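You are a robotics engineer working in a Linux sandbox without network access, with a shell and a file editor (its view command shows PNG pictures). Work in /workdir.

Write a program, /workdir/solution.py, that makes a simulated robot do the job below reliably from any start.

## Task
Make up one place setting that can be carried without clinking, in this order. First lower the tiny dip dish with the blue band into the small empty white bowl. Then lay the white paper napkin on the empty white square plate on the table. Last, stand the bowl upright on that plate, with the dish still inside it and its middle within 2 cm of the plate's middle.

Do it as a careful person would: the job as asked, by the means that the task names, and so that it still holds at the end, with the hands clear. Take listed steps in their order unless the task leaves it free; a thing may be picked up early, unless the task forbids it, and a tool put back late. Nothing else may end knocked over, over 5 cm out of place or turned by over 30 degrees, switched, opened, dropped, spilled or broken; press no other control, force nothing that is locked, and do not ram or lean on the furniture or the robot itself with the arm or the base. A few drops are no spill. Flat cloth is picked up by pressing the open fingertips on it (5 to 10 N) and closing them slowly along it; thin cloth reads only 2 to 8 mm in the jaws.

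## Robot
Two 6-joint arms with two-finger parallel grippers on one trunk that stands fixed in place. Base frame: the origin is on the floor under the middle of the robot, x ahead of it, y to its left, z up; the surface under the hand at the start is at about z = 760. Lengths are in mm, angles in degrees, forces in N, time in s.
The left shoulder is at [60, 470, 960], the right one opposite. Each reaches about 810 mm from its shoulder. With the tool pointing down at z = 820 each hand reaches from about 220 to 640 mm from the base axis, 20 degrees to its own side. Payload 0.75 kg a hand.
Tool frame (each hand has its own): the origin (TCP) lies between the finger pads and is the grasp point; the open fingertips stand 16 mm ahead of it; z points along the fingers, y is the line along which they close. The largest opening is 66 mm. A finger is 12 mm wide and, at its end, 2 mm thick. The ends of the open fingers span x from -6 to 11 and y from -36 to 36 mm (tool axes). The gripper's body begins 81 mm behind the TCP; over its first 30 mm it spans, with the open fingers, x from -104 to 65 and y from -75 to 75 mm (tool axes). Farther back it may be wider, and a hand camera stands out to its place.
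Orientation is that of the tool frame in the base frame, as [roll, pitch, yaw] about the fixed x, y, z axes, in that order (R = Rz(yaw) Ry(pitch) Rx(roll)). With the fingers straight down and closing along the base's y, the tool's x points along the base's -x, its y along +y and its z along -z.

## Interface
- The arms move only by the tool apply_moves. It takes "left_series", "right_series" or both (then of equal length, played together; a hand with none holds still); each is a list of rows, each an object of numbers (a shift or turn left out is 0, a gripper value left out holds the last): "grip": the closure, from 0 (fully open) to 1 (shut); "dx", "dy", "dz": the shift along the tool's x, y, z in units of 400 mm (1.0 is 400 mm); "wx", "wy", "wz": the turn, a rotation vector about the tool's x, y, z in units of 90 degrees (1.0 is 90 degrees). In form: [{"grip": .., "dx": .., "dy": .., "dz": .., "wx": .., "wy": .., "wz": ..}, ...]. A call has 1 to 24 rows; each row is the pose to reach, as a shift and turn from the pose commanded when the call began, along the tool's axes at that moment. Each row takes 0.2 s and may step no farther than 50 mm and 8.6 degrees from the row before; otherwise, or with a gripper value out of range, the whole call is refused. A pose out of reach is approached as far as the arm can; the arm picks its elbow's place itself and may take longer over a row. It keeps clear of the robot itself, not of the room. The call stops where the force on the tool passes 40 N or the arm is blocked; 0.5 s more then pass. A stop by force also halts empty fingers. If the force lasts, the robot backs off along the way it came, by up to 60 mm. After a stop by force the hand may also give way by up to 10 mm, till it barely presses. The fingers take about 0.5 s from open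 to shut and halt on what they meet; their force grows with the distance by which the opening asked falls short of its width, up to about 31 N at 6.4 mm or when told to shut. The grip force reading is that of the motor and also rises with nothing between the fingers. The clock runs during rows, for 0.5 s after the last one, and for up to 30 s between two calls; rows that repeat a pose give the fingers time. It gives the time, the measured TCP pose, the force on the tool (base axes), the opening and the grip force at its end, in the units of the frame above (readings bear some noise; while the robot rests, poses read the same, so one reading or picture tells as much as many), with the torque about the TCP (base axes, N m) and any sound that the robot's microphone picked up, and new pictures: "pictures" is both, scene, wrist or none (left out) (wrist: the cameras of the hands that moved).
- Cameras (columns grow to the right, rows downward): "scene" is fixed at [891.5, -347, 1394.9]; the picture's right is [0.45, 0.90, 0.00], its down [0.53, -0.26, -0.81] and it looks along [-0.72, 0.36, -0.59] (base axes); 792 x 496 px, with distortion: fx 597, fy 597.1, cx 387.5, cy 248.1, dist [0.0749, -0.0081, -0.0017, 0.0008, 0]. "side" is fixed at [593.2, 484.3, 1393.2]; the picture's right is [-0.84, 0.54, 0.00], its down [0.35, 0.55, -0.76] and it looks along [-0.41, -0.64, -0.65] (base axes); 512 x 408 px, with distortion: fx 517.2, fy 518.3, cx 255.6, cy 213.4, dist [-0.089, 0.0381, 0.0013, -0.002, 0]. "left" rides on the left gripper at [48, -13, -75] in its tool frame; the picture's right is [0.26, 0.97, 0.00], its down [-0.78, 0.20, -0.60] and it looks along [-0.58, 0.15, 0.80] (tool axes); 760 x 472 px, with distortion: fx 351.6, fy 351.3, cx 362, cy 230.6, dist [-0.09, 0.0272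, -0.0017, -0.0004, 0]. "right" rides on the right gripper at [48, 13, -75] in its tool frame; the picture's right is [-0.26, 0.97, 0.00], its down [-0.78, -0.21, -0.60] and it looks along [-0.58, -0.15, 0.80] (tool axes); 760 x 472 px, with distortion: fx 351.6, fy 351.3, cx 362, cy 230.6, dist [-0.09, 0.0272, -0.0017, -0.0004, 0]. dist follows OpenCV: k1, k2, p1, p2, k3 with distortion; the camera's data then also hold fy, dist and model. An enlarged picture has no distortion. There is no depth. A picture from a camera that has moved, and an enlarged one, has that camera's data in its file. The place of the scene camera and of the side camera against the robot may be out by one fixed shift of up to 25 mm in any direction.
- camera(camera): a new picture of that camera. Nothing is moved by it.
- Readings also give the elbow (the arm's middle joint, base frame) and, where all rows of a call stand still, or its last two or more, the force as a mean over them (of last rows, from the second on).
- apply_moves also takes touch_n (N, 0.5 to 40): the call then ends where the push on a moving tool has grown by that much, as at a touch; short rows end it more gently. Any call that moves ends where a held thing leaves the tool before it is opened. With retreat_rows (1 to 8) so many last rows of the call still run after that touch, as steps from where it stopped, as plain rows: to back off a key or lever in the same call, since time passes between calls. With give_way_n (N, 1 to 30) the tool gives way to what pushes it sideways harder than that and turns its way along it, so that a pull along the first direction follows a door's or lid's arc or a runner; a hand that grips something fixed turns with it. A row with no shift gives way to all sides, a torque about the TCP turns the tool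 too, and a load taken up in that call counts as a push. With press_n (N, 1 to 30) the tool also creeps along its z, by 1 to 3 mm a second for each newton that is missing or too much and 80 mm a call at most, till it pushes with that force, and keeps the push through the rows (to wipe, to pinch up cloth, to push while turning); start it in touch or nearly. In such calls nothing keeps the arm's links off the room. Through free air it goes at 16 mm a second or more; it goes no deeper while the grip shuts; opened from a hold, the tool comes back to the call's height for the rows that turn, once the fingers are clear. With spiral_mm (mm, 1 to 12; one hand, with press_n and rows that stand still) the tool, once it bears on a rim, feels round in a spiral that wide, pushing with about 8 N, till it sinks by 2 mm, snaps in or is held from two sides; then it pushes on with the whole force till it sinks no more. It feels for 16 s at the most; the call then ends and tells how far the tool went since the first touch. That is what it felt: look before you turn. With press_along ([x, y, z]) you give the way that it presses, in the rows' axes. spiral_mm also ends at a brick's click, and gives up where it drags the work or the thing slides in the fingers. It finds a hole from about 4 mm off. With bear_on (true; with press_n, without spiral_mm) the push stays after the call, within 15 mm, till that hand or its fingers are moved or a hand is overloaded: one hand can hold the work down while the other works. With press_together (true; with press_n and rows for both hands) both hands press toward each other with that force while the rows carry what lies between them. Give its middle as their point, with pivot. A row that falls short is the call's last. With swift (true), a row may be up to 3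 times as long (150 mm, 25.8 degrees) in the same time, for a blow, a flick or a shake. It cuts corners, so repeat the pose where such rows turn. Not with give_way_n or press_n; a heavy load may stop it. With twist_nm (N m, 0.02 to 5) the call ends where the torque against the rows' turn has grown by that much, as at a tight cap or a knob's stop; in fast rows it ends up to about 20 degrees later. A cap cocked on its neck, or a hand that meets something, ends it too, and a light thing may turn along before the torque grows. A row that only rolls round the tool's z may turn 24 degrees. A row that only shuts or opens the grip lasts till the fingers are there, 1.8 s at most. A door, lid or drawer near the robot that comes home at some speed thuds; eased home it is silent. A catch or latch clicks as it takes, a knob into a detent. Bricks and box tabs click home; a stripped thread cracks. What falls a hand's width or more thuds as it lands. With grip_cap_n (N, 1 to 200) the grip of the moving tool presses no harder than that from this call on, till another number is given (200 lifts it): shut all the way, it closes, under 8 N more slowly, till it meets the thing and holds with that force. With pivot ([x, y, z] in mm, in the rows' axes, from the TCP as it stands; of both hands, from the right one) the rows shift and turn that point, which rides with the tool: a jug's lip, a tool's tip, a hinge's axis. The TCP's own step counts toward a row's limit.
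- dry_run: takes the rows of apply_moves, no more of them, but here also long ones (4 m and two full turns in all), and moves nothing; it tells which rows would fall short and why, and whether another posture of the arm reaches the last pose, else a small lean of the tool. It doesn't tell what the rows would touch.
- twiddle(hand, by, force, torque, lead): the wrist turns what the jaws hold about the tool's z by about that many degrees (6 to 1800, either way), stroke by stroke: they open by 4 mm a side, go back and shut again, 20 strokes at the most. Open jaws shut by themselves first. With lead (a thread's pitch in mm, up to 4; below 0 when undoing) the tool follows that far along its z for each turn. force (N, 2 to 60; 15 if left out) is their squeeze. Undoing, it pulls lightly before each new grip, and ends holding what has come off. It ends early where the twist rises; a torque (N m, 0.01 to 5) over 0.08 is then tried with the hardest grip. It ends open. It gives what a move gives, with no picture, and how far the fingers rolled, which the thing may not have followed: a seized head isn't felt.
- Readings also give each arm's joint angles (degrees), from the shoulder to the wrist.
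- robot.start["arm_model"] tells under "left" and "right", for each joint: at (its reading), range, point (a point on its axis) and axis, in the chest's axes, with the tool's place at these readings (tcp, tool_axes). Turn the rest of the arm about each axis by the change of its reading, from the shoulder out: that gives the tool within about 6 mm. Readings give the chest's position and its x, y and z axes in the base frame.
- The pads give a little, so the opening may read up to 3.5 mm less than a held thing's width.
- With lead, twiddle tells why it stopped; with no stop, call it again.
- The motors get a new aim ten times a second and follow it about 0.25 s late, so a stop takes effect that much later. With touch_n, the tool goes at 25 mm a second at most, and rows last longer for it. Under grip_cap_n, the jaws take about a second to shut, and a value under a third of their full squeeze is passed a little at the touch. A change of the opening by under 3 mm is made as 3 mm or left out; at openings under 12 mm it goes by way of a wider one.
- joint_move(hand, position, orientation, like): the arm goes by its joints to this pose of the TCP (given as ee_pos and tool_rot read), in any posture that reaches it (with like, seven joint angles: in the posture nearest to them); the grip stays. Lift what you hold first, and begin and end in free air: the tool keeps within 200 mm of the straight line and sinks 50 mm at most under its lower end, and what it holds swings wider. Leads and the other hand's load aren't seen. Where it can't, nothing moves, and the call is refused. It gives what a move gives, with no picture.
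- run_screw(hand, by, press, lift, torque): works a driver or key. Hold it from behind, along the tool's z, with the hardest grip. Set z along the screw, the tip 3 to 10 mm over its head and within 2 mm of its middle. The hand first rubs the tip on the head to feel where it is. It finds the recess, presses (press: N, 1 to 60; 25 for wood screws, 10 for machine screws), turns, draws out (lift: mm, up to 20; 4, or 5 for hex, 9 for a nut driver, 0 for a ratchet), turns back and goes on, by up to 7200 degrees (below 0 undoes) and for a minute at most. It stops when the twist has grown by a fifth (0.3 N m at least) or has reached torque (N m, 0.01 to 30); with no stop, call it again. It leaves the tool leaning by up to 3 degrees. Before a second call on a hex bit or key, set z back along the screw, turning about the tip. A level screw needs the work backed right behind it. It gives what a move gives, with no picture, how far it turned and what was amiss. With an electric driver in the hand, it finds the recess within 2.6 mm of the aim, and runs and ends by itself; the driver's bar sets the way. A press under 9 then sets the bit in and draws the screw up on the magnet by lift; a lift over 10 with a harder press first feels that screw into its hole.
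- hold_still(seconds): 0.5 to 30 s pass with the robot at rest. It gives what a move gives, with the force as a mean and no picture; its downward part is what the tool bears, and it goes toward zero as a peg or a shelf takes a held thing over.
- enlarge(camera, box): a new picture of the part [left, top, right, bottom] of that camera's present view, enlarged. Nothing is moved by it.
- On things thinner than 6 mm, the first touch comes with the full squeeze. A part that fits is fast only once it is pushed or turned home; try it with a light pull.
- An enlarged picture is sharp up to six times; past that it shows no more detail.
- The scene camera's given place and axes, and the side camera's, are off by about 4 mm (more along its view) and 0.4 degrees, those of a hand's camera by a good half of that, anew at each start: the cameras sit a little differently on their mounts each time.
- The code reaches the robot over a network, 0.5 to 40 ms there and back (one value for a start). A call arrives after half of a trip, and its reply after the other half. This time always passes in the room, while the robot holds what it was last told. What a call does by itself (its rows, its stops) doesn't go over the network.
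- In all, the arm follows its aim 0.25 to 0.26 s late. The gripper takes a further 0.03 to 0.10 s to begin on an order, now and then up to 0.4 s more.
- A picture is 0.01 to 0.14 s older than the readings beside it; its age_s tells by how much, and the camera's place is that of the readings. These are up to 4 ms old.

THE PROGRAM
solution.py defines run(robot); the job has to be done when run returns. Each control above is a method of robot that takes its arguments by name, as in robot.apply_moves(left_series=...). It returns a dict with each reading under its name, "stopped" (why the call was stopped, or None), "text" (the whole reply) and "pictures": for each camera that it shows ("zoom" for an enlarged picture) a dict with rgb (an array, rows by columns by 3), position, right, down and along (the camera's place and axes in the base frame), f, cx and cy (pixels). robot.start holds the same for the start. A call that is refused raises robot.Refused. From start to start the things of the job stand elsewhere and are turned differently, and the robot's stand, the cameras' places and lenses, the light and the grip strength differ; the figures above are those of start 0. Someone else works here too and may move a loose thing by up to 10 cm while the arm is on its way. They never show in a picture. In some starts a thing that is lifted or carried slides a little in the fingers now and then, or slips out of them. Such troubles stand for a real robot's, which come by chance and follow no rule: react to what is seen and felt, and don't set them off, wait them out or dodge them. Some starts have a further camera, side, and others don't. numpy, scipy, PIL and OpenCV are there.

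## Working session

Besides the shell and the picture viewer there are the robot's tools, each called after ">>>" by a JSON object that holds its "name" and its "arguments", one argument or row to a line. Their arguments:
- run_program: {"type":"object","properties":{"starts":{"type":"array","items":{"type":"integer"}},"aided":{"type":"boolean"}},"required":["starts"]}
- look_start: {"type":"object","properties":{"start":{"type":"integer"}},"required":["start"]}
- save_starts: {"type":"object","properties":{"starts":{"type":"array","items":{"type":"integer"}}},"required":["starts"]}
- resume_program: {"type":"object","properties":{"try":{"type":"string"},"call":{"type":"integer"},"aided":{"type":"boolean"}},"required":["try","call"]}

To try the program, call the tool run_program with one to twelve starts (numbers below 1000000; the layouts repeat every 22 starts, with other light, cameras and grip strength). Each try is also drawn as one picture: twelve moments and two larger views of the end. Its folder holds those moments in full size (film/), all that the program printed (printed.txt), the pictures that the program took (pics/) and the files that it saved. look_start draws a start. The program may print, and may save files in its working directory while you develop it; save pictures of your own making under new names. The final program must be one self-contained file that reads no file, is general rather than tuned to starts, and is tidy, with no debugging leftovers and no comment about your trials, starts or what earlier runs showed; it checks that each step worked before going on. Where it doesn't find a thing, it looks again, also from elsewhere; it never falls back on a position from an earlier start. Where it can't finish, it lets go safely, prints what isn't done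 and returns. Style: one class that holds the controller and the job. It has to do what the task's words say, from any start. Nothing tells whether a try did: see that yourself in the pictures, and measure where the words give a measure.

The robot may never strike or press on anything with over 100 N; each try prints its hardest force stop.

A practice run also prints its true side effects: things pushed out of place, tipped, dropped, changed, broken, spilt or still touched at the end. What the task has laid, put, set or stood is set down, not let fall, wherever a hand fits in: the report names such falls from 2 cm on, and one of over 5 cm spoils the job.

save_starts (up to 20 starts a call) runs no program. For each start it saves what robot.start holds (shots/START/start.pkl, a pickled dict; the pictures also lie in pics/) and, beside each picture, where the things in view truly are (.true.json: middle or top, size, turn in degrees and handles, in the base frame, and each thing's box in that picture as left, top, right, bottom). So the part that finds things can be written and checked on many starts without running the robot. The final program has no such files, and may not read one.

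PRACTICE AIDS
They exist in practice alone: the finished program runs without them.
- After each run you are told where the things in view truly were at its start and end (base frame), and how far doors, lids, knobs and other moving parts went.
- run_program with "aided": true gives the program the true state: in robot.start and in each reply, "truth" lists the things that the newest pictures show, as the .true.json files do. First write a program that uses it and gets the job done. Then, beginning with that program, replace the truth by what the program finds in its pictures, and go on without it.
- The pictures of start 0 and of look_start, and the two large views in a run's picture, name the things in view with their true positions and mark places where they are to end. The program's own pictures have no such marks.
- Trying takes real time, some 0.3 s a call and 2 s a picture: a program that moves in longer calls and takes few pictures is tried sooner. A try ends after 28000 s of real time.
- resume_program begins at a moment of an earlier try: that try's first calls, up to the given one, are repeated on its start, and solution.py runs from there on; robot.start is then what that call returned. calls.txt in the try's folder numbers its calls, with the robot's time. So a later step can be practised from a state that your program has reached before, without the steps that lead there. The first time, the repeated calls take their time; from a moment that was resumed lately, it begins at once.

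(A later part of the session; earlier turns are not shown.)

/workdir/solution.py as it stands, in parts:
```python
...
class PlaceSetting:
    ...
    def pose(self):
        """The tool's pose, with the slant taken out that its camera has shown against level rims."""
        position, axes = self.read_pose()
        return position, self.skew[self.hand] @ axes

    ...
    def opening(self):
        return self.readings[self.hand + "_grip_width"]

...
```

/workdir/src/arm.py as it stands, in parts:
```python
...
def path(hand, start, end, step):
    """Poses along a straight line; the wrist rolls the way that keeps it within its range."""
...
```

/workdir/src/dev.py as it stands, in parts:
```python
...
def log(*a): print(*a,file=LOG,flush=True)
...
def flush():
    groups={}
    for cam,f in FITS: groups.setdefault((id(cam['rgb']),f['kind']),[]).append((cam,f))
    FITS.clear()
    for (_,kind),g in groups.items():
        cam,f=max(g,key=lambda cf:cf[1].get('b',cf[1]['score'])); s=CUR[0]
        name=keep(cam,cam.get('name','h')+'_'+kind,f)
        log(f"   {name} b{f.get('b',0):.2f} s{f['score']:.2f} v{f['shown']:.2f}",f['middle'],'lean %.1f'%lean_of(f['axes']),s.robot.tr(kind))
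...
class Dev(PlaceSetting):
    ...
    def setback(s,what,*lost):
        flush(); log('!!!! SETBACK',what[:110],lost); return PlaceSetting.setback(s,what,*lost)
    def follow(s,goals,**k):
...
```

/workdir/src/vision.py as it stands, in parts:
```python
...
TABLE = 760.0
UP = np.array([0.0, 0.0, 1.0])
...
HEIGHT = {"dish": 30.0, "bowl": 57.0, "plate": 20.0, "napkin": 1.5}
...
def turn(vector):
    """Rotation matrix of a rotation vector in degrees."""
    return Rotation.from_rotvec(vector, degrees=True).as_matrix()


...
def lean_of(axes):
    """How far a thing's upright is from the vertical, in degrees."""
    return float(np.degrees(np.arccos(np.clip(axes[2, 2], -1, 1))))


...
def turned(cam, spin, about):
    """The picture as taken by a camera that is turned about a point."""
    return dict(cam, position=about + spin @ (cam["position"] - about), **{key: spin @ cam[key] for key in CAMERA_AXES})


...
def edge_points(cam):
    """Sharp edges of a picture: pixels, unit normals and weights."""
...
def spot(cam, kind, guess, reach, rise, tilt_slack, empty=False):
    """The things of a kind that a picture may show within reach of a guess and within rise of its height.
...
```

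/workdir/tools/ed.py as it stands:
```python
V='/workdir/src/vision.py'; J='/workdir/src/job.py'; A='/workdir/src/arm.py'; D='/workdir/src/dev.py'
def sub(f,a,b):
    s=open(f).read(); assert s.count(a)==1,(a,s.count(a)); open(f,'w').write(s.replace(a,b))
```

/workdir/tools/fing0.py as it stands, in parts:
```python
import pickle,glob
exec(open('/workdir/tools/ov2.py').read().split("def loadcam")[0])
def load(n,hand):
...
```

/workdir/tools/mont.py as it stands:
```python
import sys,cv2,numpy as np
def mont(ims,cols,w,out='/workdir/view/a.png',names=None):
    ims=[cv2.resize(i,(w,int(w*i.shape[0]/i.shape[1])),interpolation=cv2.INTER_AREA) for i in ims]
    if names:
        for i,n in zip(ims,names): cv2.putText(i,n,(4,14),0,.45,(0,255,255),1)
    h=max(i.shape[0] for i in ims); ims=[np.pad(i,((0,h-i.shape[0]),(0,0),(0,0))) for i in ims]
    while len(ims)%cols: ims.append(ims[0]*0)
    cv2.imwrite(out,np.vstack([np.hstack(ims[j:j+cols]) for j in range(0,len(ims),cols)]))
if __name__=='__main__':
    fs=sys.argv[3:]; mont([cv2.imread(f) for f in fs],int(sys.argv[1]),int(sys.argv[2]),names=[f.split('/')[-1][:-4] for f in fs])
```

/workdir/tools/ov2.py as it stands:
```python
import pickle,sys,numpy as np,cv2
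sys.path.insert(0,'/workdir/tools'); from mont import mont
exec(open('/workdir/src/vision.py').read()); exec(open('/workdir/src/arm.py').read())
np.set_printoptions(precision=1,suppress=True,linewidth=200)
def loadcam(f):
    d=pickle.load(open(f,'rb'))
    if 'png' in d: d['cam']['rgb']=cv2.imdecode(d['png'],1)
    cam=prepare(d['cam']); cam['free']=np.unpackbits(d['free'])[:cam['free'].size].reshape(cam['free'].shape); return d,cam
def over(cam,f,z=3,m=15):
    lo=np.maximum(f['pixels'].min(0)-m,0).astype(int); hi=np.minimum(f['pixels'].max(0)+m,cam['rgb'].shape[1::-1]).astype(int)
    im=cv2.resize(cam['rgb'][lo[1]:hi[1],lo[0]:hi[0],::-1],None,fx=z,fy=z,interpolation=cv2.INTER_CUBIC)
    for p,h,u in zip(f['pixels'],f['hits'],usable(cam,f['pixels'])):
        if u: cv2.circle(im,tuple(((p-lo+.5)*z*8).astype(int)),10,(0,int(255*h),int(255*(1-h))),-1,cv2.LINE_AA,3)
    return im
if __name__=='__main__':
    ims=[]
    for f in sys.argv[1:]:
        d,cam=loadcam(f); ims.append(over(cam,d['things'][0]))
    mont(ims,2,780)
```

View /workdir/view/a.png

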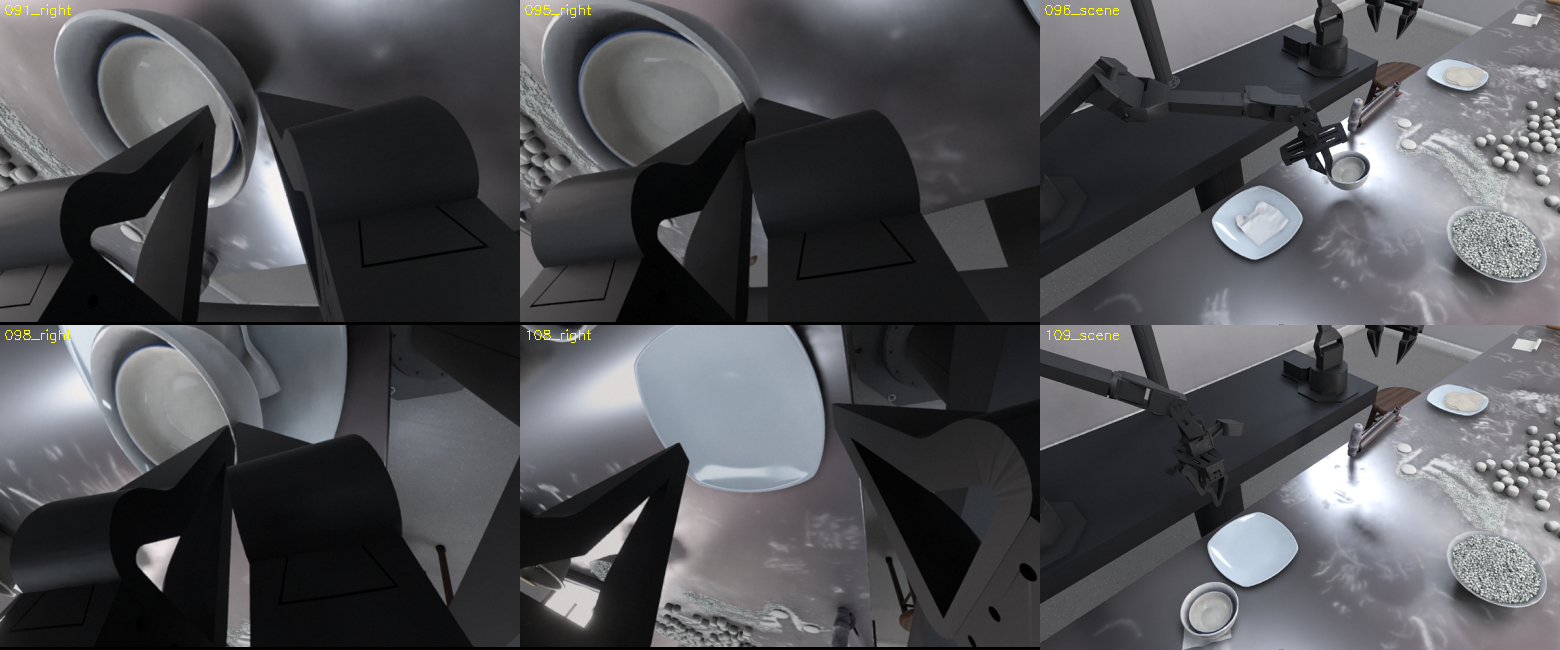

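```bash
cd /workdir && for r in 040_start206 041_start215 041_start219 040_start203; do echo $r; ls runs/$r/pics | grep -v json | sed 's/.png//' | tr '\n' ' '; echo; done; cat runs/041_start214/pics/098_right.json | head -c 900; python3 tools/mont.py 8 200 $(ls runs/041_start215/pics/*_{left,right}.png | sort)
```

```text
040_start206
000_left 000_right 000_scene 000_side 007_scene 008_side 011_left 012_scene 013_side 015_left 017_left 022_left 026_left 027_scene 028_side 030_left 031_scene 032_side 037_left 038_scene 039_side 041_left 044_left 047_left 051_left 052_scene 054_left 057_left 065_left 069_right 070_scene 071_side 073_right 075_right 086_scene 089_scene 093_scene 101_right 103_right 104_scene 105_side 107_right 109_right 115_right 119_right 128_right 129_scene 130_side 132_right 134_right 139_right 142_right 143_scene 145_right 146_scene 150_scene 155_right 
041_start215
000_left 000_right 000_scene 000_side 007_scene 008_side 011_left 013_left 018_left 022_left 032_left 034_left 038_left 043_left 056_right 057_scene 058_side 060_right 062_right 066_right 070_right 071_scene 072_side 074_right 075_scene 076_side 078_right 081_right 090_left 094_right 095_scene 096_side 098_right 100_right 110_scene 113_scene 116_scene 124_right 126_right 127_scene 128_side 130_right 132_right 135_right 139_right 148_right 149_scene 150_side 152_right 154_right 157_right 161_right 170_right 171_scene 172_side 174_right 176_right 179_right 183_right 184_scene 186_right 187_scene 191_scene 196_right 
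041_start219
000_left 000_right 000_scene 000_side 007_scene 008_side 011_left 013_left 015_left 019_left 024_left 036_right 037_scene 038_side 040_right 042_right 046_right 050_right 051_scene 053_right 054_scene 055_side 057_right 060_right 070_left 074_right 075_scene 076_side 078_right 080_right 089_scene 090_side 093_scene 096_scene 104_right 106_right 107_scene 108_side 110_right 112_right 116_right 119_right 126_right 127_scene 128_side 130_right 132_right 137_right 140_right 141_scene 143_right 144_scene 148_scene 153_right 
040_start203
000_left 000_right 000_scene 000_side 006_scene 007_side 010_left 012_left 014_left 018_left 025_left 028_left 031_left 035_left 048_right 049_scene 050_side 052_right 054_right 058_right 062_right 074_right 075_scene 076_side 078_right 080_right 085_right 090_right 091_scene 093_right 094_scene 095_side 097_right 099_right 108_left 112_right 113_scene 114_side 116_right 118_right 127_scene 130_scene 133_scene 141_right 143_right 144_scene 145_side 147_right 149_right 152_right 160_right 161_scene 162_side 164_right 166_right 169_right 173_right 174_scene 176_right 177_scene 181_scene 186_right 
{"position": [284.5, -148.3, 925.9], "right": [-0.9268, 0.2521, -0.2783], "down": [0.022, 0.7762, 0.63], "along": [0.3748, 0.5778, -0.725], "f": 351.6, "cx": 362.0, "cy": 230.6, "fy": 351.3, "dist": [-0.09, 0.0272, -0.0017, -0.0004, 0], "model": "radial", "age_s": 0.04}
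```

View /workdir/view/a.png

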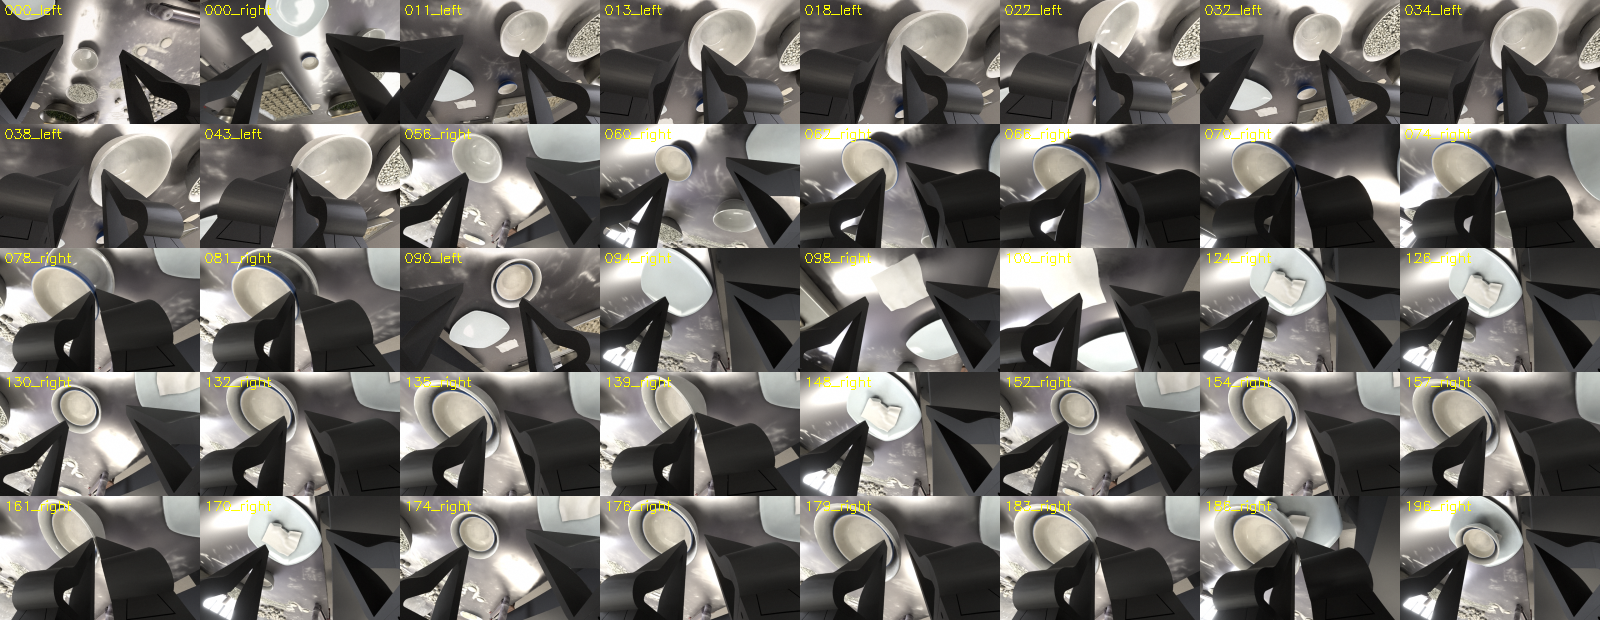

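```bash
cd /workdir && cp solution.py src/final_v6.py && grep -l "does not show in the fingers\|hangs by" runs/*/log.txt | tr '\n' ' '; echo; cat tools/slips.py | head -30; python3 - <<'EOF'
exec(open('/workdir/tools/ed.py').read())
sub(D,"""        flush(); log('!!!! SETBACK',what[:110],lost);""","""        flush(); log('!!!! SETBACK',what[:110],lost,'w',s.opening(),'gf',s.readings[s.hand+'_gripper_force'],s.pose()[0]);""")
EOF
tools/mk
```

```text
runs/018_start8/log.txt runs/021_start6/log.txt runs/029_start20/log.txt runs/032_start106/log.txt 
import sys,glob,re
n=0
for d in sorted(sum([glob.glob(a) for a in sys.argv[1:]],[])):
    try: L=open(d+'/log.txt').read().split('\n')
    except OSError: continue
    if not any(l.startswith('END') for l in L): continue
    n+=1; kind=None; ph=''; dep=''
    for i,l in enumerate(L):
        m=re.match(r'\[(\d+) t\d+\] (\w+) (\w+) ?(\w*)',l)
        if m and m.group(3)!='recover':
            ph=m.group(3)
            if ph in('take','take_napkin'): kind=m.group(4)
        if 'rim_in' in l: dep=re.findall(r'[\d.]+',l)[1]
        if 'SETBACK' in l and re.search('held thing left|not show in the fingers|hangs by',l):
            nxt=[re.search(r'T:.*',x).group(0) for x in L[i+1:i+30] if 'T:%s '%kind in x][:1]
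            print(d[5:],kind,ph,'d'+dep,'left' if 'left the' in l else 'hang',nxt)
print(n,'runs')
```

>>> {"name": "run_program", "arguments": {
  "starts": [214,215],
  "aided": true
}}

```text
start 214: the program ran to its end; ended at 313 s after 224 calls; force stops 2, the hardest at 40 N; side effects: none; picture: runs/042_start214/film.png
truly, at the start (base frame, mm): dip dish middle [601.0, 98.0, 775.0], turned 24.0 degrees; small bowl middle [445.0, 108.0, 788.0], turned -27.0 degrees; paper napkin middle [440.0, -290.0, 761.0], its own corners [[379.0, -255.0, 760.0], [399.0, -347.0, 760.0], [495.0, -329.0, 760.0], [477.0, -236.0, 761.0]], 100% lying open; plate at the table edge middle [386.0, -115.0, 770.0], turned 2.0 degrees; wrapper roller handle middle [308.0, 320.0, 817.0], turned to -0.0 degrees (shut 0.0, open 30.0); dough disc middle [462.0, 378.0, 765.0]; wrapper roller middle [291.0, 444.0, 780.0], turned to 0.0 degrees (shut 0.0, open 360.0); dough disc middle [397.0, 455.0, 765.0]
truly, at the end (base frame, mm): dip dish middle [368.0, -107.0, 800.0], turned 7.0 degrees; small bowl middle [363.0, -115.0, 797.0], turned -84.0 degrees; paper napkin middle [377.0, -114.0, 772.0], its own corners [[316.0, -84.0, 777.0], [337.0, -158.0, 788.0], [429.0, -156.0, 773.0], [414.0, -63.0, 775.0]], 96% lying open; plate at the table edge middle [370.0, -124.0, 770.0], turned 4.0 degrees; chopsticks middle [510.0, -610.0, 764.0], turned -2.0 degrees; wrapper roller handle middle [308.0, 320.0, 817.0], turned to -0.0 degrees (shut 0.0, open 30.0); teaspoon middle [550.0, -530.0, 767.0], turned -10.0 degrees; wrapper roller middle [291.0, 444.0, 780.0], turned to 0.0 degrees (shut 0.0, open 360.0)
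truly, parts that move: wrapper roller handle turns from 0 (shut) to 30 (open) degrees: -0 at the start, -0 to -0 on the way, -0 at the end; wrapper roller turns from 0 (shut) to 360 (open) degrees: 0 at the start, 0 to 0 on the way, 0 at the end; wrapper roller swivel turns from 0 (shut) to 360 (open) degrees: 0 at the start, 0 to 0 on the way, 0 at the end
Setback: the dish does not show in the fingers
Setback: stopped in row 1 (left hand): the held thing left the tool; the commanded pose is now the measured one
Setback: the bowl does not show in the fingers
Setback: stopped in row 2 (right hand): the force on the tool passed its limit at 40 N (the readings are from after the stop); the commanded pose is now the measured one
Setback: stopped in row 3 (right hand): the force on the tool passed its limit at 40 N (the readings are from after the stop); the commanded pose is now the measured one
Setback: stopped in row 9 (right hand): the held thing left the tool; the commanded pose is now the measured one
Setback: the plate is not where it was thought to be
Setback: the plate is not where it was thought to be
Setback: the plate is not where it was thought to be
Setback: the plate is not where it was thought to be

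start 215: the program ran to its end; ended at 184 s after 115 calls; force stops 0; side effects: none; picture: runs/042_start215/film.png
truly, at the start (base frame, mm): dip dish middle [554.0, -151.0, 775.0], turned -87.0 degrees; small bowl middle [499.0, 101.0, 788.0], turned 27.0 degrees; paper napkin middle [390.0, -340.0, 761.0], its own corners [[329.0, -305.0, 760.0], [349.0, -397.0, 760.0], [445.0, -379.0, 760.0], [427.0, -286.0, 761.0]], 100% lying open; plate at the table edge middle [311.0, -145.0, 770.0], turned 123.0 degrees; wrapper roller handle middle [259.0, 270.0, 817.0], turned to -0.0 degrees (shut 0.0, open 30.0); dough disc middle [412.0, 328.0, 765.0]; wrapper roller middle [241.0, 394.0, 780.0], turned to 0.0 degrees (shut 0.0, open 360.0); dough disc middle [347.0, 405.0, 765.0]
truly, at the end (base frame, mm): dip dish middle [303.0, -151.0, 795.0], turned -92.0 degrees; small bowl middle [303.0, -151.0, 797.0], turned -15.0 degrees; paper napkin middle [314.0, -156.0, 771.0], its own corners [[260.0, -149.0, 790.0], [290.0, -209.0, 790.0], [377.0, -178.0, 774.0], [333.0, -95.0, 772.0]], 94% lying open; plate at the table edge middle [302.0, -151.0, 770.0], turned 123.0 degrees; chopsticks middle [460.0, -660.0, 764.0], turned -2.0 degrees; teaspoon middle [500.0, -580.0, 767.0], turned -10.0 degrees; wrapper roller handle middle [259.0, 270.0, 817.0], turned to -0.0 degrees (shut 0.0, open 30.0); wrapper roller middle [241.0, 394.0, 780.0], turned to 0.0 degrees (shut 0.0, open 360.0); dough disc middle [347.0, 405.0, 765.0]
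truly, parts that move: wrapper roller handle turns from 0 (shut) to 30 (open) degrees: -0 at the start, -0 to -0 on the way, -0 at the end; wrapper roller turns from 0 (shut) to 360 (open) degrees: 0 at the start, 0 to 0 on the way, 0 at the end; wrapper roller swivel turns from 0 (shut) to 360 (open) degrees: 0 at the start, 0 to 0 on the way, 0 at the end
```

```bash
cd /workdir && cut -c1-170 runs/042_start214/log.txt | grep -v "_scene_\|_side_\|^    held" | sed -n 8,135p
```

```text
[12 t23] left take dish
   14_l_dish b0.93 s0.93 v0.71 [597.8  91.7 793.2] lean 0.8 T:dish [601  98 775] tilt 0
   15_l_dish b0.00 s0.90 v0.68 [598.1  92.1 793.2] lean 0.0 T:dish [601  98 775] tilt 0
    rim_in_fingers [ 0.6 13.8] w 24.2
   16_l_dish b0.00 s0.95 v0.52 [600.1  94.9 826.2] lean 0.9 T:dish [602 101 808] tilt 1
    rim_in_fingers [ 0.4 13.2] w 2.3
[21 t34] left lower_dish 
   18_l_dish b0.00 s0.92 v0.53 [561.2  94.4 822.5] lean 0.7 T:dish [563 102 806] tilt 0
    rim_in_fingers [ 0.6 13.1] w 2.3
   21_l_dish b0.00 s0.32 v0.51 [436.1 107.  882. ] lean 16.2 T:dish [436 107 825] tilt 25
!!!! SETBACK the dish does not show in the fingers () w 7.4 gf 0.7 [397.7  96.6 866.4]
[27 t39] left recover 
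[27 t39] left set_aside 
   STOP 28 stopped in row 1 (left hand): the held thing left the tool; the commanded pose is now the measured one
!!!! SETBACK stopped in row 1 (left hand): the held thing left the tool; the commanded pose is now the measured one () w 0.0 gf 25.1 [397.3  96.7 867.6]
[28 t40] left recover 
[28 t40] left nest_dish 
   22_l_bowl b0.82 s0.82 v0.89 [436.8  99.1 814.3] lean 2.1 T:bowl [445 108 788] tilt 0
   23_l_dish b0.00 s0.87 v1.00 [437.9  97.7 806.8] lean 28.6 T:dish [436 108 791] tilt 29
[31 t42] left lay_napkin 
   24_r_plate b0.84 s0.84 v0.82 [ 388.2 -106.6  782.6] lean 2.0 T:plate [ 386 -115  770] tilt 0
   27_r_napkin b0.82 s0.82 v0.79 [ 437.9 -290.3  763.6] lean 0.0 T:[ 440 -290  761] top 764.0 open 1.0
[38 t51] right take_napkin napkin
   28_r_napkin b0.68 s0.77 v0.70 [ 437.5 -285.8  760.1] lean 0.0 T:[ 440 -290  761] top 764.0 open 1.0
    touch_down -3.7000000000000455 w 32.0
    napkin w 1.6
[47 t70] right spread   plate
    touch_down -4.234156631532073 w 1.6
[57 t92] right lay_napkin 
   paper [ 13.9   9.3 -10.2] size 0.80 T:[ 383 -109  771] top 791.0 open 0.91 T:plate [ 374 -115  770] tilt 0
   32_r_plate b0.83 s0.83 v0.72 [ 370.9 -106.5  780.5] lean 0.2 T:plate [ 374 -115  770] tilt 0
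[60 t94] right stand_bowl 
   33_r_plate b0.82 s0.82 v0.90 [ 370.5 -106.3  779.9] lean 0.2 T:plate [ 374 -115  770] tilt 0
   34_r_bowl b0.25 s0.25 v0.85 [ 355.7 -109.9  829.8] lean 0.7 T:bowl [445 108 788] tilt 0
   37_r_bowl b0.86 s0.86 v0.84 [442.4 114.  817.1] lean 0.8 T:bowl [445 108 788] tilt 0
   38_r_dish b0.00 s0.91 v0.82 [439.9 116.4 805.4] lean 28.1 T:dish [436 108 791] tilt 29
[66 t98] right take bowl
   39_r_dish b0.00 s0.91 v0.82 [439.9 116.4 805.4] lean 28.1 T:dish [436 108 791] tilt 29
   40_r_bowl b0.89 s0.89 v0.74 [442.2 113.2 817.3] lean 0.0 T:bowl [445 108 788] tilt 0
   41_r_bowl b0.00 s0.86 v0.64 [442.4 113.  817. ] lean 0.1 T:bowl [445 108 788] tilt 0
    rim_in_fingers [ 1.9 12.1] w 21.4
   42_r_bowl b0.00 s0.42 v0.38 [450.9 109.  858.5] lean 5.9 T:bowl [447 102 811] tilt 11
!!!! SETBACK the bowl does not show in the fingers () w 7.0 gf 9.8 [426.4  60.1 853.3]
[74 t114] right recover 
[74 t114] right set_aside 
   STOP 75 stopped in row 2 (right hand): the force on the tool passed its limit at 40 N (the readings are from after the stop); the commanded pose is now the me
!!!! SETBACK stopped in row 2 (right hand): the force on the tool passed its limit at 40 N (the readings are from after the () w 7.0 gf 9.1 [425.1  60.7 855.4]
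[75 t115] right recover 
[75 t115] right set_aside 
   STOP 76 stopped in row 3 (right hand): the force on the tool passed its limit at 40 N (the readings are from after the stop); the commanded pose is now the me
!!!! SETBACK stopped in row 3 (right hand): the force on the tool passed its limit at 40 N (the readings are from after the () w 7.0 gf 10.1 [427.   63.7 870.3]
[76 t116] right recover 
[76 t116] right set_aside 
    touch_down 1.4018534669434075 w 5.1
[80 t123] right release    
[82 t127] right stand_bowl 
   43_r_plate b0.83 s0.83 v0.83 [ 369.2 -105.7  779.5] lean 0.7 T:plate [ 374 -115  770] tilt 0
   44_r_bowl b0.25 s0.25 v0.84 [ 355.1 -109.6  829.3] lean 0.8 T:bowl [442  68 788] tilt 0
   47_r_bowl b0.81 s0.81 v0.86 [440.3  75.4 815.1] lean 0.4 T:bowl [442  68 788] tilt 0
   48_r_dish b0.00 s0.85 v0.94 [439.6  73.2 801.6] lean 0.5 T:dish [442  68 786] tilt 1
[89 t133] right take bowl
   49_r_dish b0.00 s0.85 v0.94 [439.6  73.2 801.6] lean 0.5 T:dish [442  68 786] tilt 1
   50_r_bowl b0.90 s0.90 v0.71 [439.3  73.8 816.6] lean 1.0 T:bowl [442  68 788] tilt 0
   51_r_bowl b0.00 s0.87 v0.56 [439.7  74.4 816.9] lean 0.2 T:bowl [442  68 788] tilt 0
    rim_in_fingers [5.4 9. ] w 21.4
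   52_r_bowl b0.00 s0.68 v0.52 [445.5  75.2 854.2] lean 1.6 T:bowl [449  71 823] tilt 2
    rim_in_fingers [ 1.7 14.4] w 2.3
[99 t144] right lower_bowl 
   STOP 100 stopped in row 9 (right hand): the held thing left the tool; the commanded pose is now the measured one
!!!! SETBACK stopped in row 9 (right hand): the held thing left the tool; the commanded pose is now the measured one () w 0.0 gf 26.3 [351.1 -51.8 861.8]
[100 t148] right recover 
[103 t152] right stand_bowl 
   54_r_plate b0.75 s0.75 v0.77 [ 366.2 -112.6  779.6] lean 0.1 T:plate [ 370 -124  770] tilt 0
   55_r_bowl b0.22 s0.22 v0.85 [ 351.6 -114.2  829.6] lean 0.6 T:bowl [401   2 794] tilt 15
   58_r_bowl b0.50 s0.50 v0.79 [404.6  37.2 797.8] lean 7.6 T:bowl [401   2 794] tilt 15
   59_r_bowl b0.59 s0.59 v0.99 [391.3  43.8 797.9] lean 1.6 T:bowl [401   2 794] tilt 15
   60_r_dish b0.00 s0.47 v1.00 [390.8  33.7 789.1] lean 30.5 T:dish [404   6 793] tilt 13
[111 t158] right take bowl
   61_r_dish b0.00 s0.47 v1.00 [390.8  33.7 789.1] lean 30.5 T:dish [404   6 793] tilt 13
   62_r_bowl b0.58 s0.58 v0.33 [395.1   5.3 821. ] lean 0.9 T:bowl [401   2 794] tilt 15
   63_r_dish b0.00 s0.66 v0.50 [393.8   6.8 807.6] lean 22.7 T:dish [404   6 793] tilt 13
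   64_r_bowl b0.70 s0.70 v0.67 [397.6  21.9 823.2] lean 6.6 T:bowl [401   2 794] tilt 15
   65_r_bowl b0.83 s0.83 v0.66 [396.7  26.4 822.8] lean 1.5 T:bowl [401   2 794] tilt 15
   66_r_bowl b0.00 s0.58 v0.60 [399.4  22.7 819.3] lean 0.5 T:bowl [401   2 794] tilt 15
    rim_in_fingers [0.8 8.4] w 21.1
   67_r_bowl b0.00 s0.67 v0.53 [401.6  26.5 858.5] lean 6.0 T:bowl [402  13 829] tilt 13
    rim_in_fingers [ 2.9 16.9] w 4.3
[125 t173] right lower_bowl 
   69_r_bowl b0.00 s0.80 v0.52 [ 366.2 -108.5  852.5] lean 4.6 T:bowl [ 368 -125  832] tilt 19
    rim_in_fingers [ 1.  12.5] w 4.3
   71_r_plate b0.00 s0.18 v0.09 [363.6 -94.4 775.3] lean 0.0 T:plate [ 370 -124  770] tilt 0
    touch_down 0.36250709556600214 w 3.9
[132 t183] right release    
[134 t187] right stand_bowl 
   73_r_plate b0.45 s0.45 v0.91 [361.7 -75.  764.4] lean 2.6 T:plate [ 370 -124  770] tilt 0
   74_r_plate b0.43 s0.43 v0.88 [350.4 -48.2 768.9] lean 1.5 T:plate [ 370 -124  770] tilt 0
!!!! SETBACK the plate is not where it was thought to be ('plate',) w 65.9 gf 0.1 [ 276.  -144.3 1025.9]
[139 t191] right recover 
[139 t191] right survey 
   77_r_plate b0.40 s0.40 v1.00 [315.3  48.2 748.8] lean 0.3 T:plate [ 370 -124  770] tilt 0
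   78_r_plate b0.44 s0.44 v0.44 [348.9   3.3 806.8] lean 0.5 T:plate [ 370 -124  770] tilt 0
   79_r_plate b0.61 s0.61 v0.38 [356.7 -42.9 805.2] lean 0.1 T:plate [ 370 -124  770] tilt 0
    {'bowl': array([363.6, -94.5, 822.2]), 'dish': array([437.9,  97.7, 806.8]), 'napkin': array([ 383.7, -106.6,  769.6]), 'plate': array([358.5, -12.8, 780. ])}
[148 t203] right stand_bowl 
   80_r_plate b0.42 s0.42 v0.62 [365.5 -62.6 762.5] lean 1.8 T:plate [ 370 -124  770] tilt 0
   81_r_plate b0.52 s0.52 v0.70 [355.6 -38.3 767.3] lean 0.9 T:plate [ 370 -124  770] tilt 0
   82_r_plate b0.43 s0.43 v0.69 [363.3 -62.5 769. ] lean 1.6 T:plate [ 370 -124  770] tilt 0
   83_r_plate b0.50 s0.50 v0.82 [358.1 -41.2 769.1] lean 1.1 T:plate [ 370 -124  770] tilt 0
   84_r_plate b0.45 s0.45 v0.69 [362.2 -66.6 769.6] lean 1.9 T:plate [ 370 -124  770] tilt 0
!!!! SETBACK the plate is not where it was thought to be ('plate',) w 65.9 gf 0.1 [271.  -98.5 915.8]
[158 t214] right recover 
[158 t214] right survey 
   87_r_plate b0.35 s0.35 v1.00 [359.8  31.7 751.1] lean 0.3 T:plate [ 370 -124  770] tilt 0
   88_r_plate b0.52 s0.52 v0.45 [338.4  84.6 804.2] lean 0.0 T:plate [ 370 -124  770] tilt 0
    {'bowl': array([363.6, -94.5, 822.2]), 'dish': array([437.9,  97.7, 806.8]), 'napkin': array([ 383.7, -106.6,  769.6]), 'plate': array([338.4,  84.6, 780. ])}
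[165 t223] right stand_bowl 
   89_l_plate b0.04 s0.11 v0.85 [329.   58.5 789.2] lean 0.3 T:plate [ 370 -124  770] tilt 0
   90_l_plate b0.08 s0.12 v1.00 [330.9  54.  788.1] lean 0.2 T:plate [ 370 -124  770] tilt 0
!!!! SETBACK the plate is not where it was thought to be ('plate',) w 65.5 gf 0.0 [ 252.   133.5 1025.1]
[170 t230] left recover 
[170 t230] left survey 
   93_r_plate b0.41 s0.41 v1.00 [361.4  33.9 748.5] lean 0.5 T:plate [ 370 -124  770] tilt 0
   94_r_plate b0.37 s0.49 v0.33 [275.3 222.1 758.5] lean 0.2 T:plate [ 370 -124  770] tilt 0
   95_r_plate b0.66 s0.66 v0.36 [355.3 -53.4 804.2] lean 0.4 T:plate [ 370 -124  770] tilt 0
   96_r_plate b0.00 s0.18 v0.26 [ 545.7 -178.6  802.5] lean 0.0 T:plate [ 370 -124  770] tilt 0
   97_l_plate b0.66 s0.66 v0.83 [ 348.8 -131.5  781.6] lean 1.0 T:plate [ 370 -124  770] tilt 0
   98_l_plate b0.67 s0.67 v0.60 [338.7 -75.6 796.6] lean 1.2 T:plate [ 370 -124  770] tilt 0
    {'bowl': array([363.6, -94.5, 822.2]), 'dish': array([437.9,  97.7, 806.8]), 'napkin': array([ 383.7, -106.6,  769.6]), 'plate': array([ 338.4, -164.6,  780. ])}
```

```bash
cd /workdir && grep -n "def level_dish" -A32 src/job_v*.py | head -60 | cut -c1-170; cat src/exp_lev.py | head -30; python3 tools/mont.py 3 520 runs/042_start214/{21_l_dish,23_l_dish,42_r_bowl,55_r_bowl,58_r_bowl,end}.jpg; grep -n "SETBACK" runs/032_start106/log.txt | head -5
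```

```text
src/job_v2.py:479:    def level_dish(self, bowl, dish):
src/job_v2.py-480-        """Presses the high side of the dish's rim down with the shut fingertips, whose width lies across it."""
src/job_v2.py-481-        self.presses += 1
src/job_v2.py-482-        high, outwards = -unit(level(dish["axes"][:, 2])), unit(level(bowl["middle"] - SHOULDER[self.hand]))
src/job_v2.py-483-        axes = min((tool_axes(self.hand, sign * np.cross(UP, high), 0) for sign in (1, -1)),
src/job_v2.py-484-                   key=lambda frame: frame[:, 0] @ outwards)
src/job_v2.py-485-        spoke = high * (RADIUS["dish"] - 4)
src/job_v2.py-486-        tilt = self.tilt_to_reach(bowl["middle"] + spoke)
src/job_v2.py-487-        axes = swing(-UP, tool_axes(self.hand, outwards, tilt)[:, 2]) @ axes
src/job_v2.py-488-        self.move(bowl["middle"] + spoke - axes[:, 2] * (FINGERTIP + 30), axes, opening=0, step=15)
src/job_v2.py-489-        bowl = self.sight("bowl", 30)
src/job_v2.py-490-        dish = bowl and dish_inside(bowl["cam"], bowl)
src/job_v2.py-491-        if dish:
src/job_v2.py-492-            top = dish["middle"] + swing(UP, dish["axes"][:, 2]) @ spoke - axes[:, 2] * FINGERTIP
src/job_v2.py-493-            seat = bowl["middle"] + spoke - UP * (DISH_SUNK - 1) - axes[:, 2] * FINGERTIP
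src/job_v2.py-494-            self.settle(top + UP * 9, axes, step=4)
src/job_v2.py-495-            self.follow([(top, axes), (seat, axes)], step=2.5, free=False)
src/job_v2.py-496-            self.move(seat - axes[:, 2] * 45, axes, step=6)
src/job_v2.py-497-
src/job_v2.py-498-    # ---- Handling the napkin
src/job_v2.py-499-
src/job_v2.py-500-    def take_napkin(self, napkin):
src/job_v2.py-501-        """Pinches an edge of the napkin between a finger on it and a finger beside it, and lifts it."""
src/job_v2.py-502-        outwards = unit(level(napkin["middle"] - SHOULDER[self.hand]))
src/job_v2.py-503-        sides = [turn(UP * quarter) @ unit(level(napkin["axes"][:, 0])) for quarter in (0, 90, 180, 270)]
src/job_v2.py-504-        heading = max(sides, key=lambda way: 10 * way @ outwards - 3 * self.crowding(
src/job_v2.py-505-            napkin["middle"] - way * NAPKIN_HALF + UP * FINGERTIP, tool_axes(self.hand, way, 0), NAPKIN_OPENING, "napkin"))
src/job_v2.py-506-        axes = tool_axes(self.hand, heading, 0)
src/job_v2.py-507-        for _ in range(5):
src/job_v2.py-508-            edge = napkin["middle"] - heading * (NAPKIN_HALF - NAPKIN_BITE)
src/job_v2.py-509-            self.move(edge + UP * (FINGERTIP + 38), axes, opening=NAPKIN_OPENING, step=15)
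src/job_v2.py-510-            closer = fit(self.picture(), "napkin", napkin["middle"], napkin["axes"], (8, 8, 3), 0.5, span=6)
src/job_v2.py-511-            if closer["score"] < 0.4:
--
src/job_v3.py:496:    def level_dish(self, bowl, dish):
src/job_v3.py-497-        """Returns whether the dish may stay as it sits in the bowl.
src/job_v3.py-498-
src/job_v3.py-499-        If not, the shut fingertips press the high side of its rim down, a little farther out at each press.
src/job_v3.py-500-        """
src/job_v3.py-501-        if lean_of(dish["axes"]) < 10 or self.presses == 4:
src/job_v3.py-502-            self.presses = 0
src/job_v3.py-503-            return True
src/job_v3.py-504-        high, outwards = -unit(level(dish["axes"][:, 2])), unit(level(bowl["middle"] - SHOULDER[self.hand]))
src/job_v3.py-505-        axes = min((tool_axes(self.hand, sign * np.cross(UP, high), 0) for sign in (1, -1)),
src/job_v3.py-506-                   key=lambda frame: frame[:, 0] @ outwards)
src/job_v3.py-507-        spoke = high * (RADIUS["dish"] - 2 + 2 * (self.presses % 3))
src/job_v3.py-508-        self.presses += 1
src/job_v3.py-509-        tilt = self.tilt_to_reach(bowl["middle"] + spoke)
src/job_v3.py-510-        axes = swing(-UP, tool_axes(self.hand, outwards, tilt)[:, 2]) @ axes
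src/job_v3.py-511-        self.move(bowl["middle"] + spoke - axes[:, 2] * (FINGERTIP + 30), axes, opening=0, step=15)
src/job_v3.py-512-        closer = self.sight("bowl", 30)
src/job_v3.py-513-        if closer:
src/job_v3.py-514-            middle = closer["middle"] - axes[:, 2] * FINGERTIP
src/job_v3.py-515-            top = middle + dish["middle"] - bowl["middle"] + swing(UP, dish["axes"][:, 2]) @ spoke
src/job_v3.py-516-            seat = middle + spoke - UP * (DISH_SUNK - 1)
src/job_v3.py-517-            self.settle(top + UP * 9, axes, step=4)
src/job_v3.py-518-            self.follow([(top, axes), (seat, axes)], step=2.5, free=False)
src/job_v3.py-519-            self.move(seat - axes[:, 2] * 45, axes, step=6)
src/job_v3.py-520-        return False
src/job_v3.py-521-


def shot(s,tag,p):
    for name in ('scene','side'):
        cam=s.robot.start['pictures'].get(name) or CAMS[name]; u,v=project(cam,p)[0]; w=80*cam['f']/np.linalg.norm(cam['position']-p)
        cv2.imwrite(f'x_{tag}_{name}.jpg',s.robot.enlarge(camera=name,box=[int(u-w),int(v-w*.8),int(u+w),int(v+w*.6)])['pictures']['zoom']['rgb'][:,:,::-1])
    cv2.imwrite(f'x_{tag}_hand.jpg',s.robot.camera(camera=s.hand)['pictures'][s.hand]['rgb'][:,:,::-1])
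    log('   shot',tag,s.pose()[0],s.readings[s.hand+'_wrist_force'],s.robot.tr('dish'),s.robot.tr('bowl'))
CAMS={}
def run(robot):
    for n in('scene','side'): CAMS[n]=robot.camera(camera=n)['pictures'][n]
    robot.start.setdefault('pictures',{})
    s=CUR[0]=Dev(Spy(robot)); s.robot.camera(camera='scene')
    for k in NM: s.place[k]=np.r_[s.robot.truth[NM[k]]['centre'][:2],TABLE+HEIGHT[k]]
    s.use('left'); bowl=s.find('bowl'); dish=dish_inside(bowl['cam'],bowl)
    high=-unit(level(dish['axes'][:,2])); outwards=unit(level(bowl["middle"] - SHOULDER[s.hand]))
    axes = min((tool_axes(s.hand, sign * np.cross(UP, high), 0) for sign in (1, -1)), key=lambda frame: frame[:, 0] @ outwards)
    spoke = high * 41
    s.move(bowl["middle"] + spoke - axes[:, 2] * (FINGERTIP + 30), axes, opening=0, step=15)
    closer=s.sight('bowl',30)
    middle = closer["middle"] - axes[:, 2] * FINGERTIP
    top = middle + dish["middle"] - bowl["middle"] + swing(UP, dish["axes"][:, 2]) @ spoke
    seat = middle + spoke - UP * (DISH_SUNK - 1)
    log('top',top-middle,'seat',seat-middle,'high',high*100,'x',axes[:,0]*100)
    s.settle(top + UP * 9, axes, step=4)
    for i,f in enumerate((0,.35,.7,1)):
        s.follow([(top+(seat-top)*f, axes)], step=2.5, free=False); log('aim',top+(seat-top)*f); shot(s,str(i),closer['middle'])
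    s.move(seat - axes[:, 2] * 45, axes, step=6); shot(s,'4',closer['middle']); flush()
27:!!!! SETBACK stopped in row 10 (left hand): the held thing left the tool; the commanded pose is now the measured one ()
104:!!!! SETBACK the bowl does not show in the fingers ()
127:!!!! SETBACK stopped in row 12 (right hand): the held thing left the tool; the commanded pose is now the measured one ()
136:!!!! SETBACK the bowl is not where it was thought to be ('bowl',)
152:!!!! SETBACK the bowl is not where it was thought to be ('bowl',)
```

View /workdir/view/a.png

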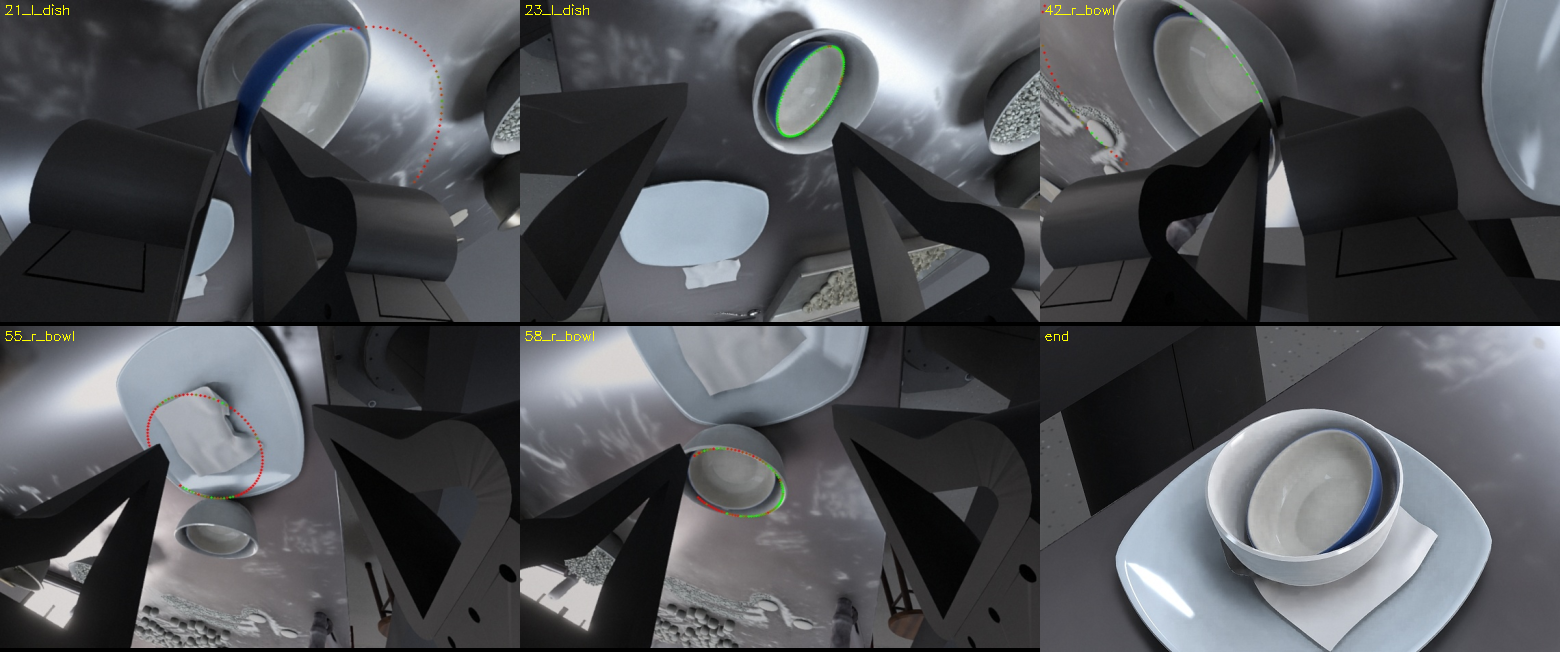

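```bash
cd /workdir && cat > tools/t_lean.py <<'EOF'
import sys,glob,time; sys.path.insert(0,'/workdir/tools')
exec(open('/workdir/tools/ov2.py').read().split("if __name__")[0])
def leans(rings):
    return [turn(turn(UP * way) @ [lean, 0, 0]) for lean, step in rings for way in range(0, 360, step)]
if 'spot_leaning' not in globals():
  def spot_leaning(cam, kind, guess, reach):
    things = []
    for spin in leans(((0,360),(20,60),(40,30))):
        for thing in spot(turned(cam, spin.T, guess), kind, guess, reach, 25, 10)[:1]:
            things.append(dict(thing, middle=guess + spin @ (thing["middle"] - guess), axes=spin @ thing["axes"]))
    return sorted(things, key=lambda thing: lean_of(thing["axes"]) / 400 - thing["belief"])
ims=[]
for f in sys.argv[1:]:
    d,cam=loadcam(f); kind=f[:-4].split('_')[-1]; T=d['truth'][{'bowl':'small bowl','dish':'dip dish'}[kind]]
    g=np.r_[np.array(T['centre'][:2])+[20,-30],TABLE+HEIGHT[kind]]; t=time.time(); edge_points(cam)
    th=spot_leaning(cam,kind,g,140)
    print(f[5:],'T',T['centre'],T['tilt'],'%.1fs'%(time.time()-t))
    last=[]
    for x in th:
        if all(x['axes'][:,2]@y['axes'][:,2]<.99 or np.linalg.norm(x['middle']-y['middle'])>10 for y in last) and len(last)<3:
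            last.append(x); print('     b%.2f s%.2f'%(x['belief'],x['score']),x['middle'],'lean %.0f'%lean_of(x['axes']),x['axes'][:2,2]*100)
    if th: ims.append(over(cam,th[0],2,40))
mont(ims,5,310)
EOF
grep "_[lr]_bowl" runs/032_start106/log.txt | tail -42 | head -14 | cut -c1-110; python3 tools/t_lean.py runs/042_start214/{58,59,62,64}_r_bowl.pkl
```

```text
   109_r_bowl b0.47 s0.47 v0.36 [ 373.5 -178.4  802.5] lean 0.0 T:bowl [247 -50 797] tilt 43
   110_r_bowl b0.00 s0.45 v1.00 [232.1 -31.6 766.5] lean 0.0 T:bowl [247 -50 797] tilt 43
   111_r_bowl b0.25 s0.25 v1.00 [ 581.7 -402.6  838.8] lean 0.2 T:bowl [247 -50 797] tilt 43
   112_l_bowl b0.40 s0.40 v1.00 [366.7 -79.1 845.1] lean 0.3 T:bowl [247 -50 797] tilt 43
   114_r_bowl b0.28 s0.28 v0.83 [ 322.6 -180.9  819.4] lean 0.2 T:bowl [247 -50 797] tilt 43
   117_r_bowl b0.46 s0.46 v0.59 [237.3 -39.8 804.3] lean 1.1 T:bowl [247 -50 797] tilt 43
   118_r_bowl b0.00 s0.38 v1.00 [228.3 -40.3 795.4] lean 4.1 T:bowl [247 -50 797] tilt 43
   119_r_bowl b0.43 s0.44 v1.00 [232.2 -41.7 824.3] lean 1.7 T:bowl [247 -50 797] tilt 43
   122_r_bowl b0.39 s0.39 v1.00 [234.3 -33.5 796.7] lean 0.3 T:bowl [247 -50 797] tilt 43
   123_r_bowl b0.54 s0.54 v0.41 [ 371.8 -156.1  793.3] lean 0.0 T:bowl [247 -50 797] tilt 43
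   124_r_bowl b0.51 s0.51 v1.00 [228.8 -33.3 772.2] lean 0.5 T:bowl [247 -50 797] tilt 43
   125_l_bowl b0.38 s0.38 v1.00 [368.4 -77.2 846.5] lean 0.2 T:bowl [247 -50 797] tilt 43
   127_r_bowl b0.27 s0.27 v0.88 [ 311.9 -197.8  827.8] lean 0.5 T:bowl [247 -50 797] tilt 43
   130_r_bowl b0.50 s0.50 v0.59 [237.7 -37.3 799.5] lean 0.8 T:bowl [247 -50 797] tilt 43Traceback (most recent call last):
  File "/workdir/tools/t_lean.py", line 16, in <module>
    th=spot_leaning(cam,kind,g,140)
  File "/workdir/tools/t_lean.py", line 9, in spot_leaning
    for thing in spot(turned(cam, spin.T, guess), kind, guess, reach, 25, 10)[:1]:
                 ~~~~^^^^^^^^^^^^^^^^^^^^^^^^^^^^^^^^^^^^^^^^^^^^^^^^^^^^^^^^
  File "<string>", line 362, in spot
  File "<string>", line 204, in candidates
IndexError: index 2590 is out of bounds for axis 0 with size 2573
```

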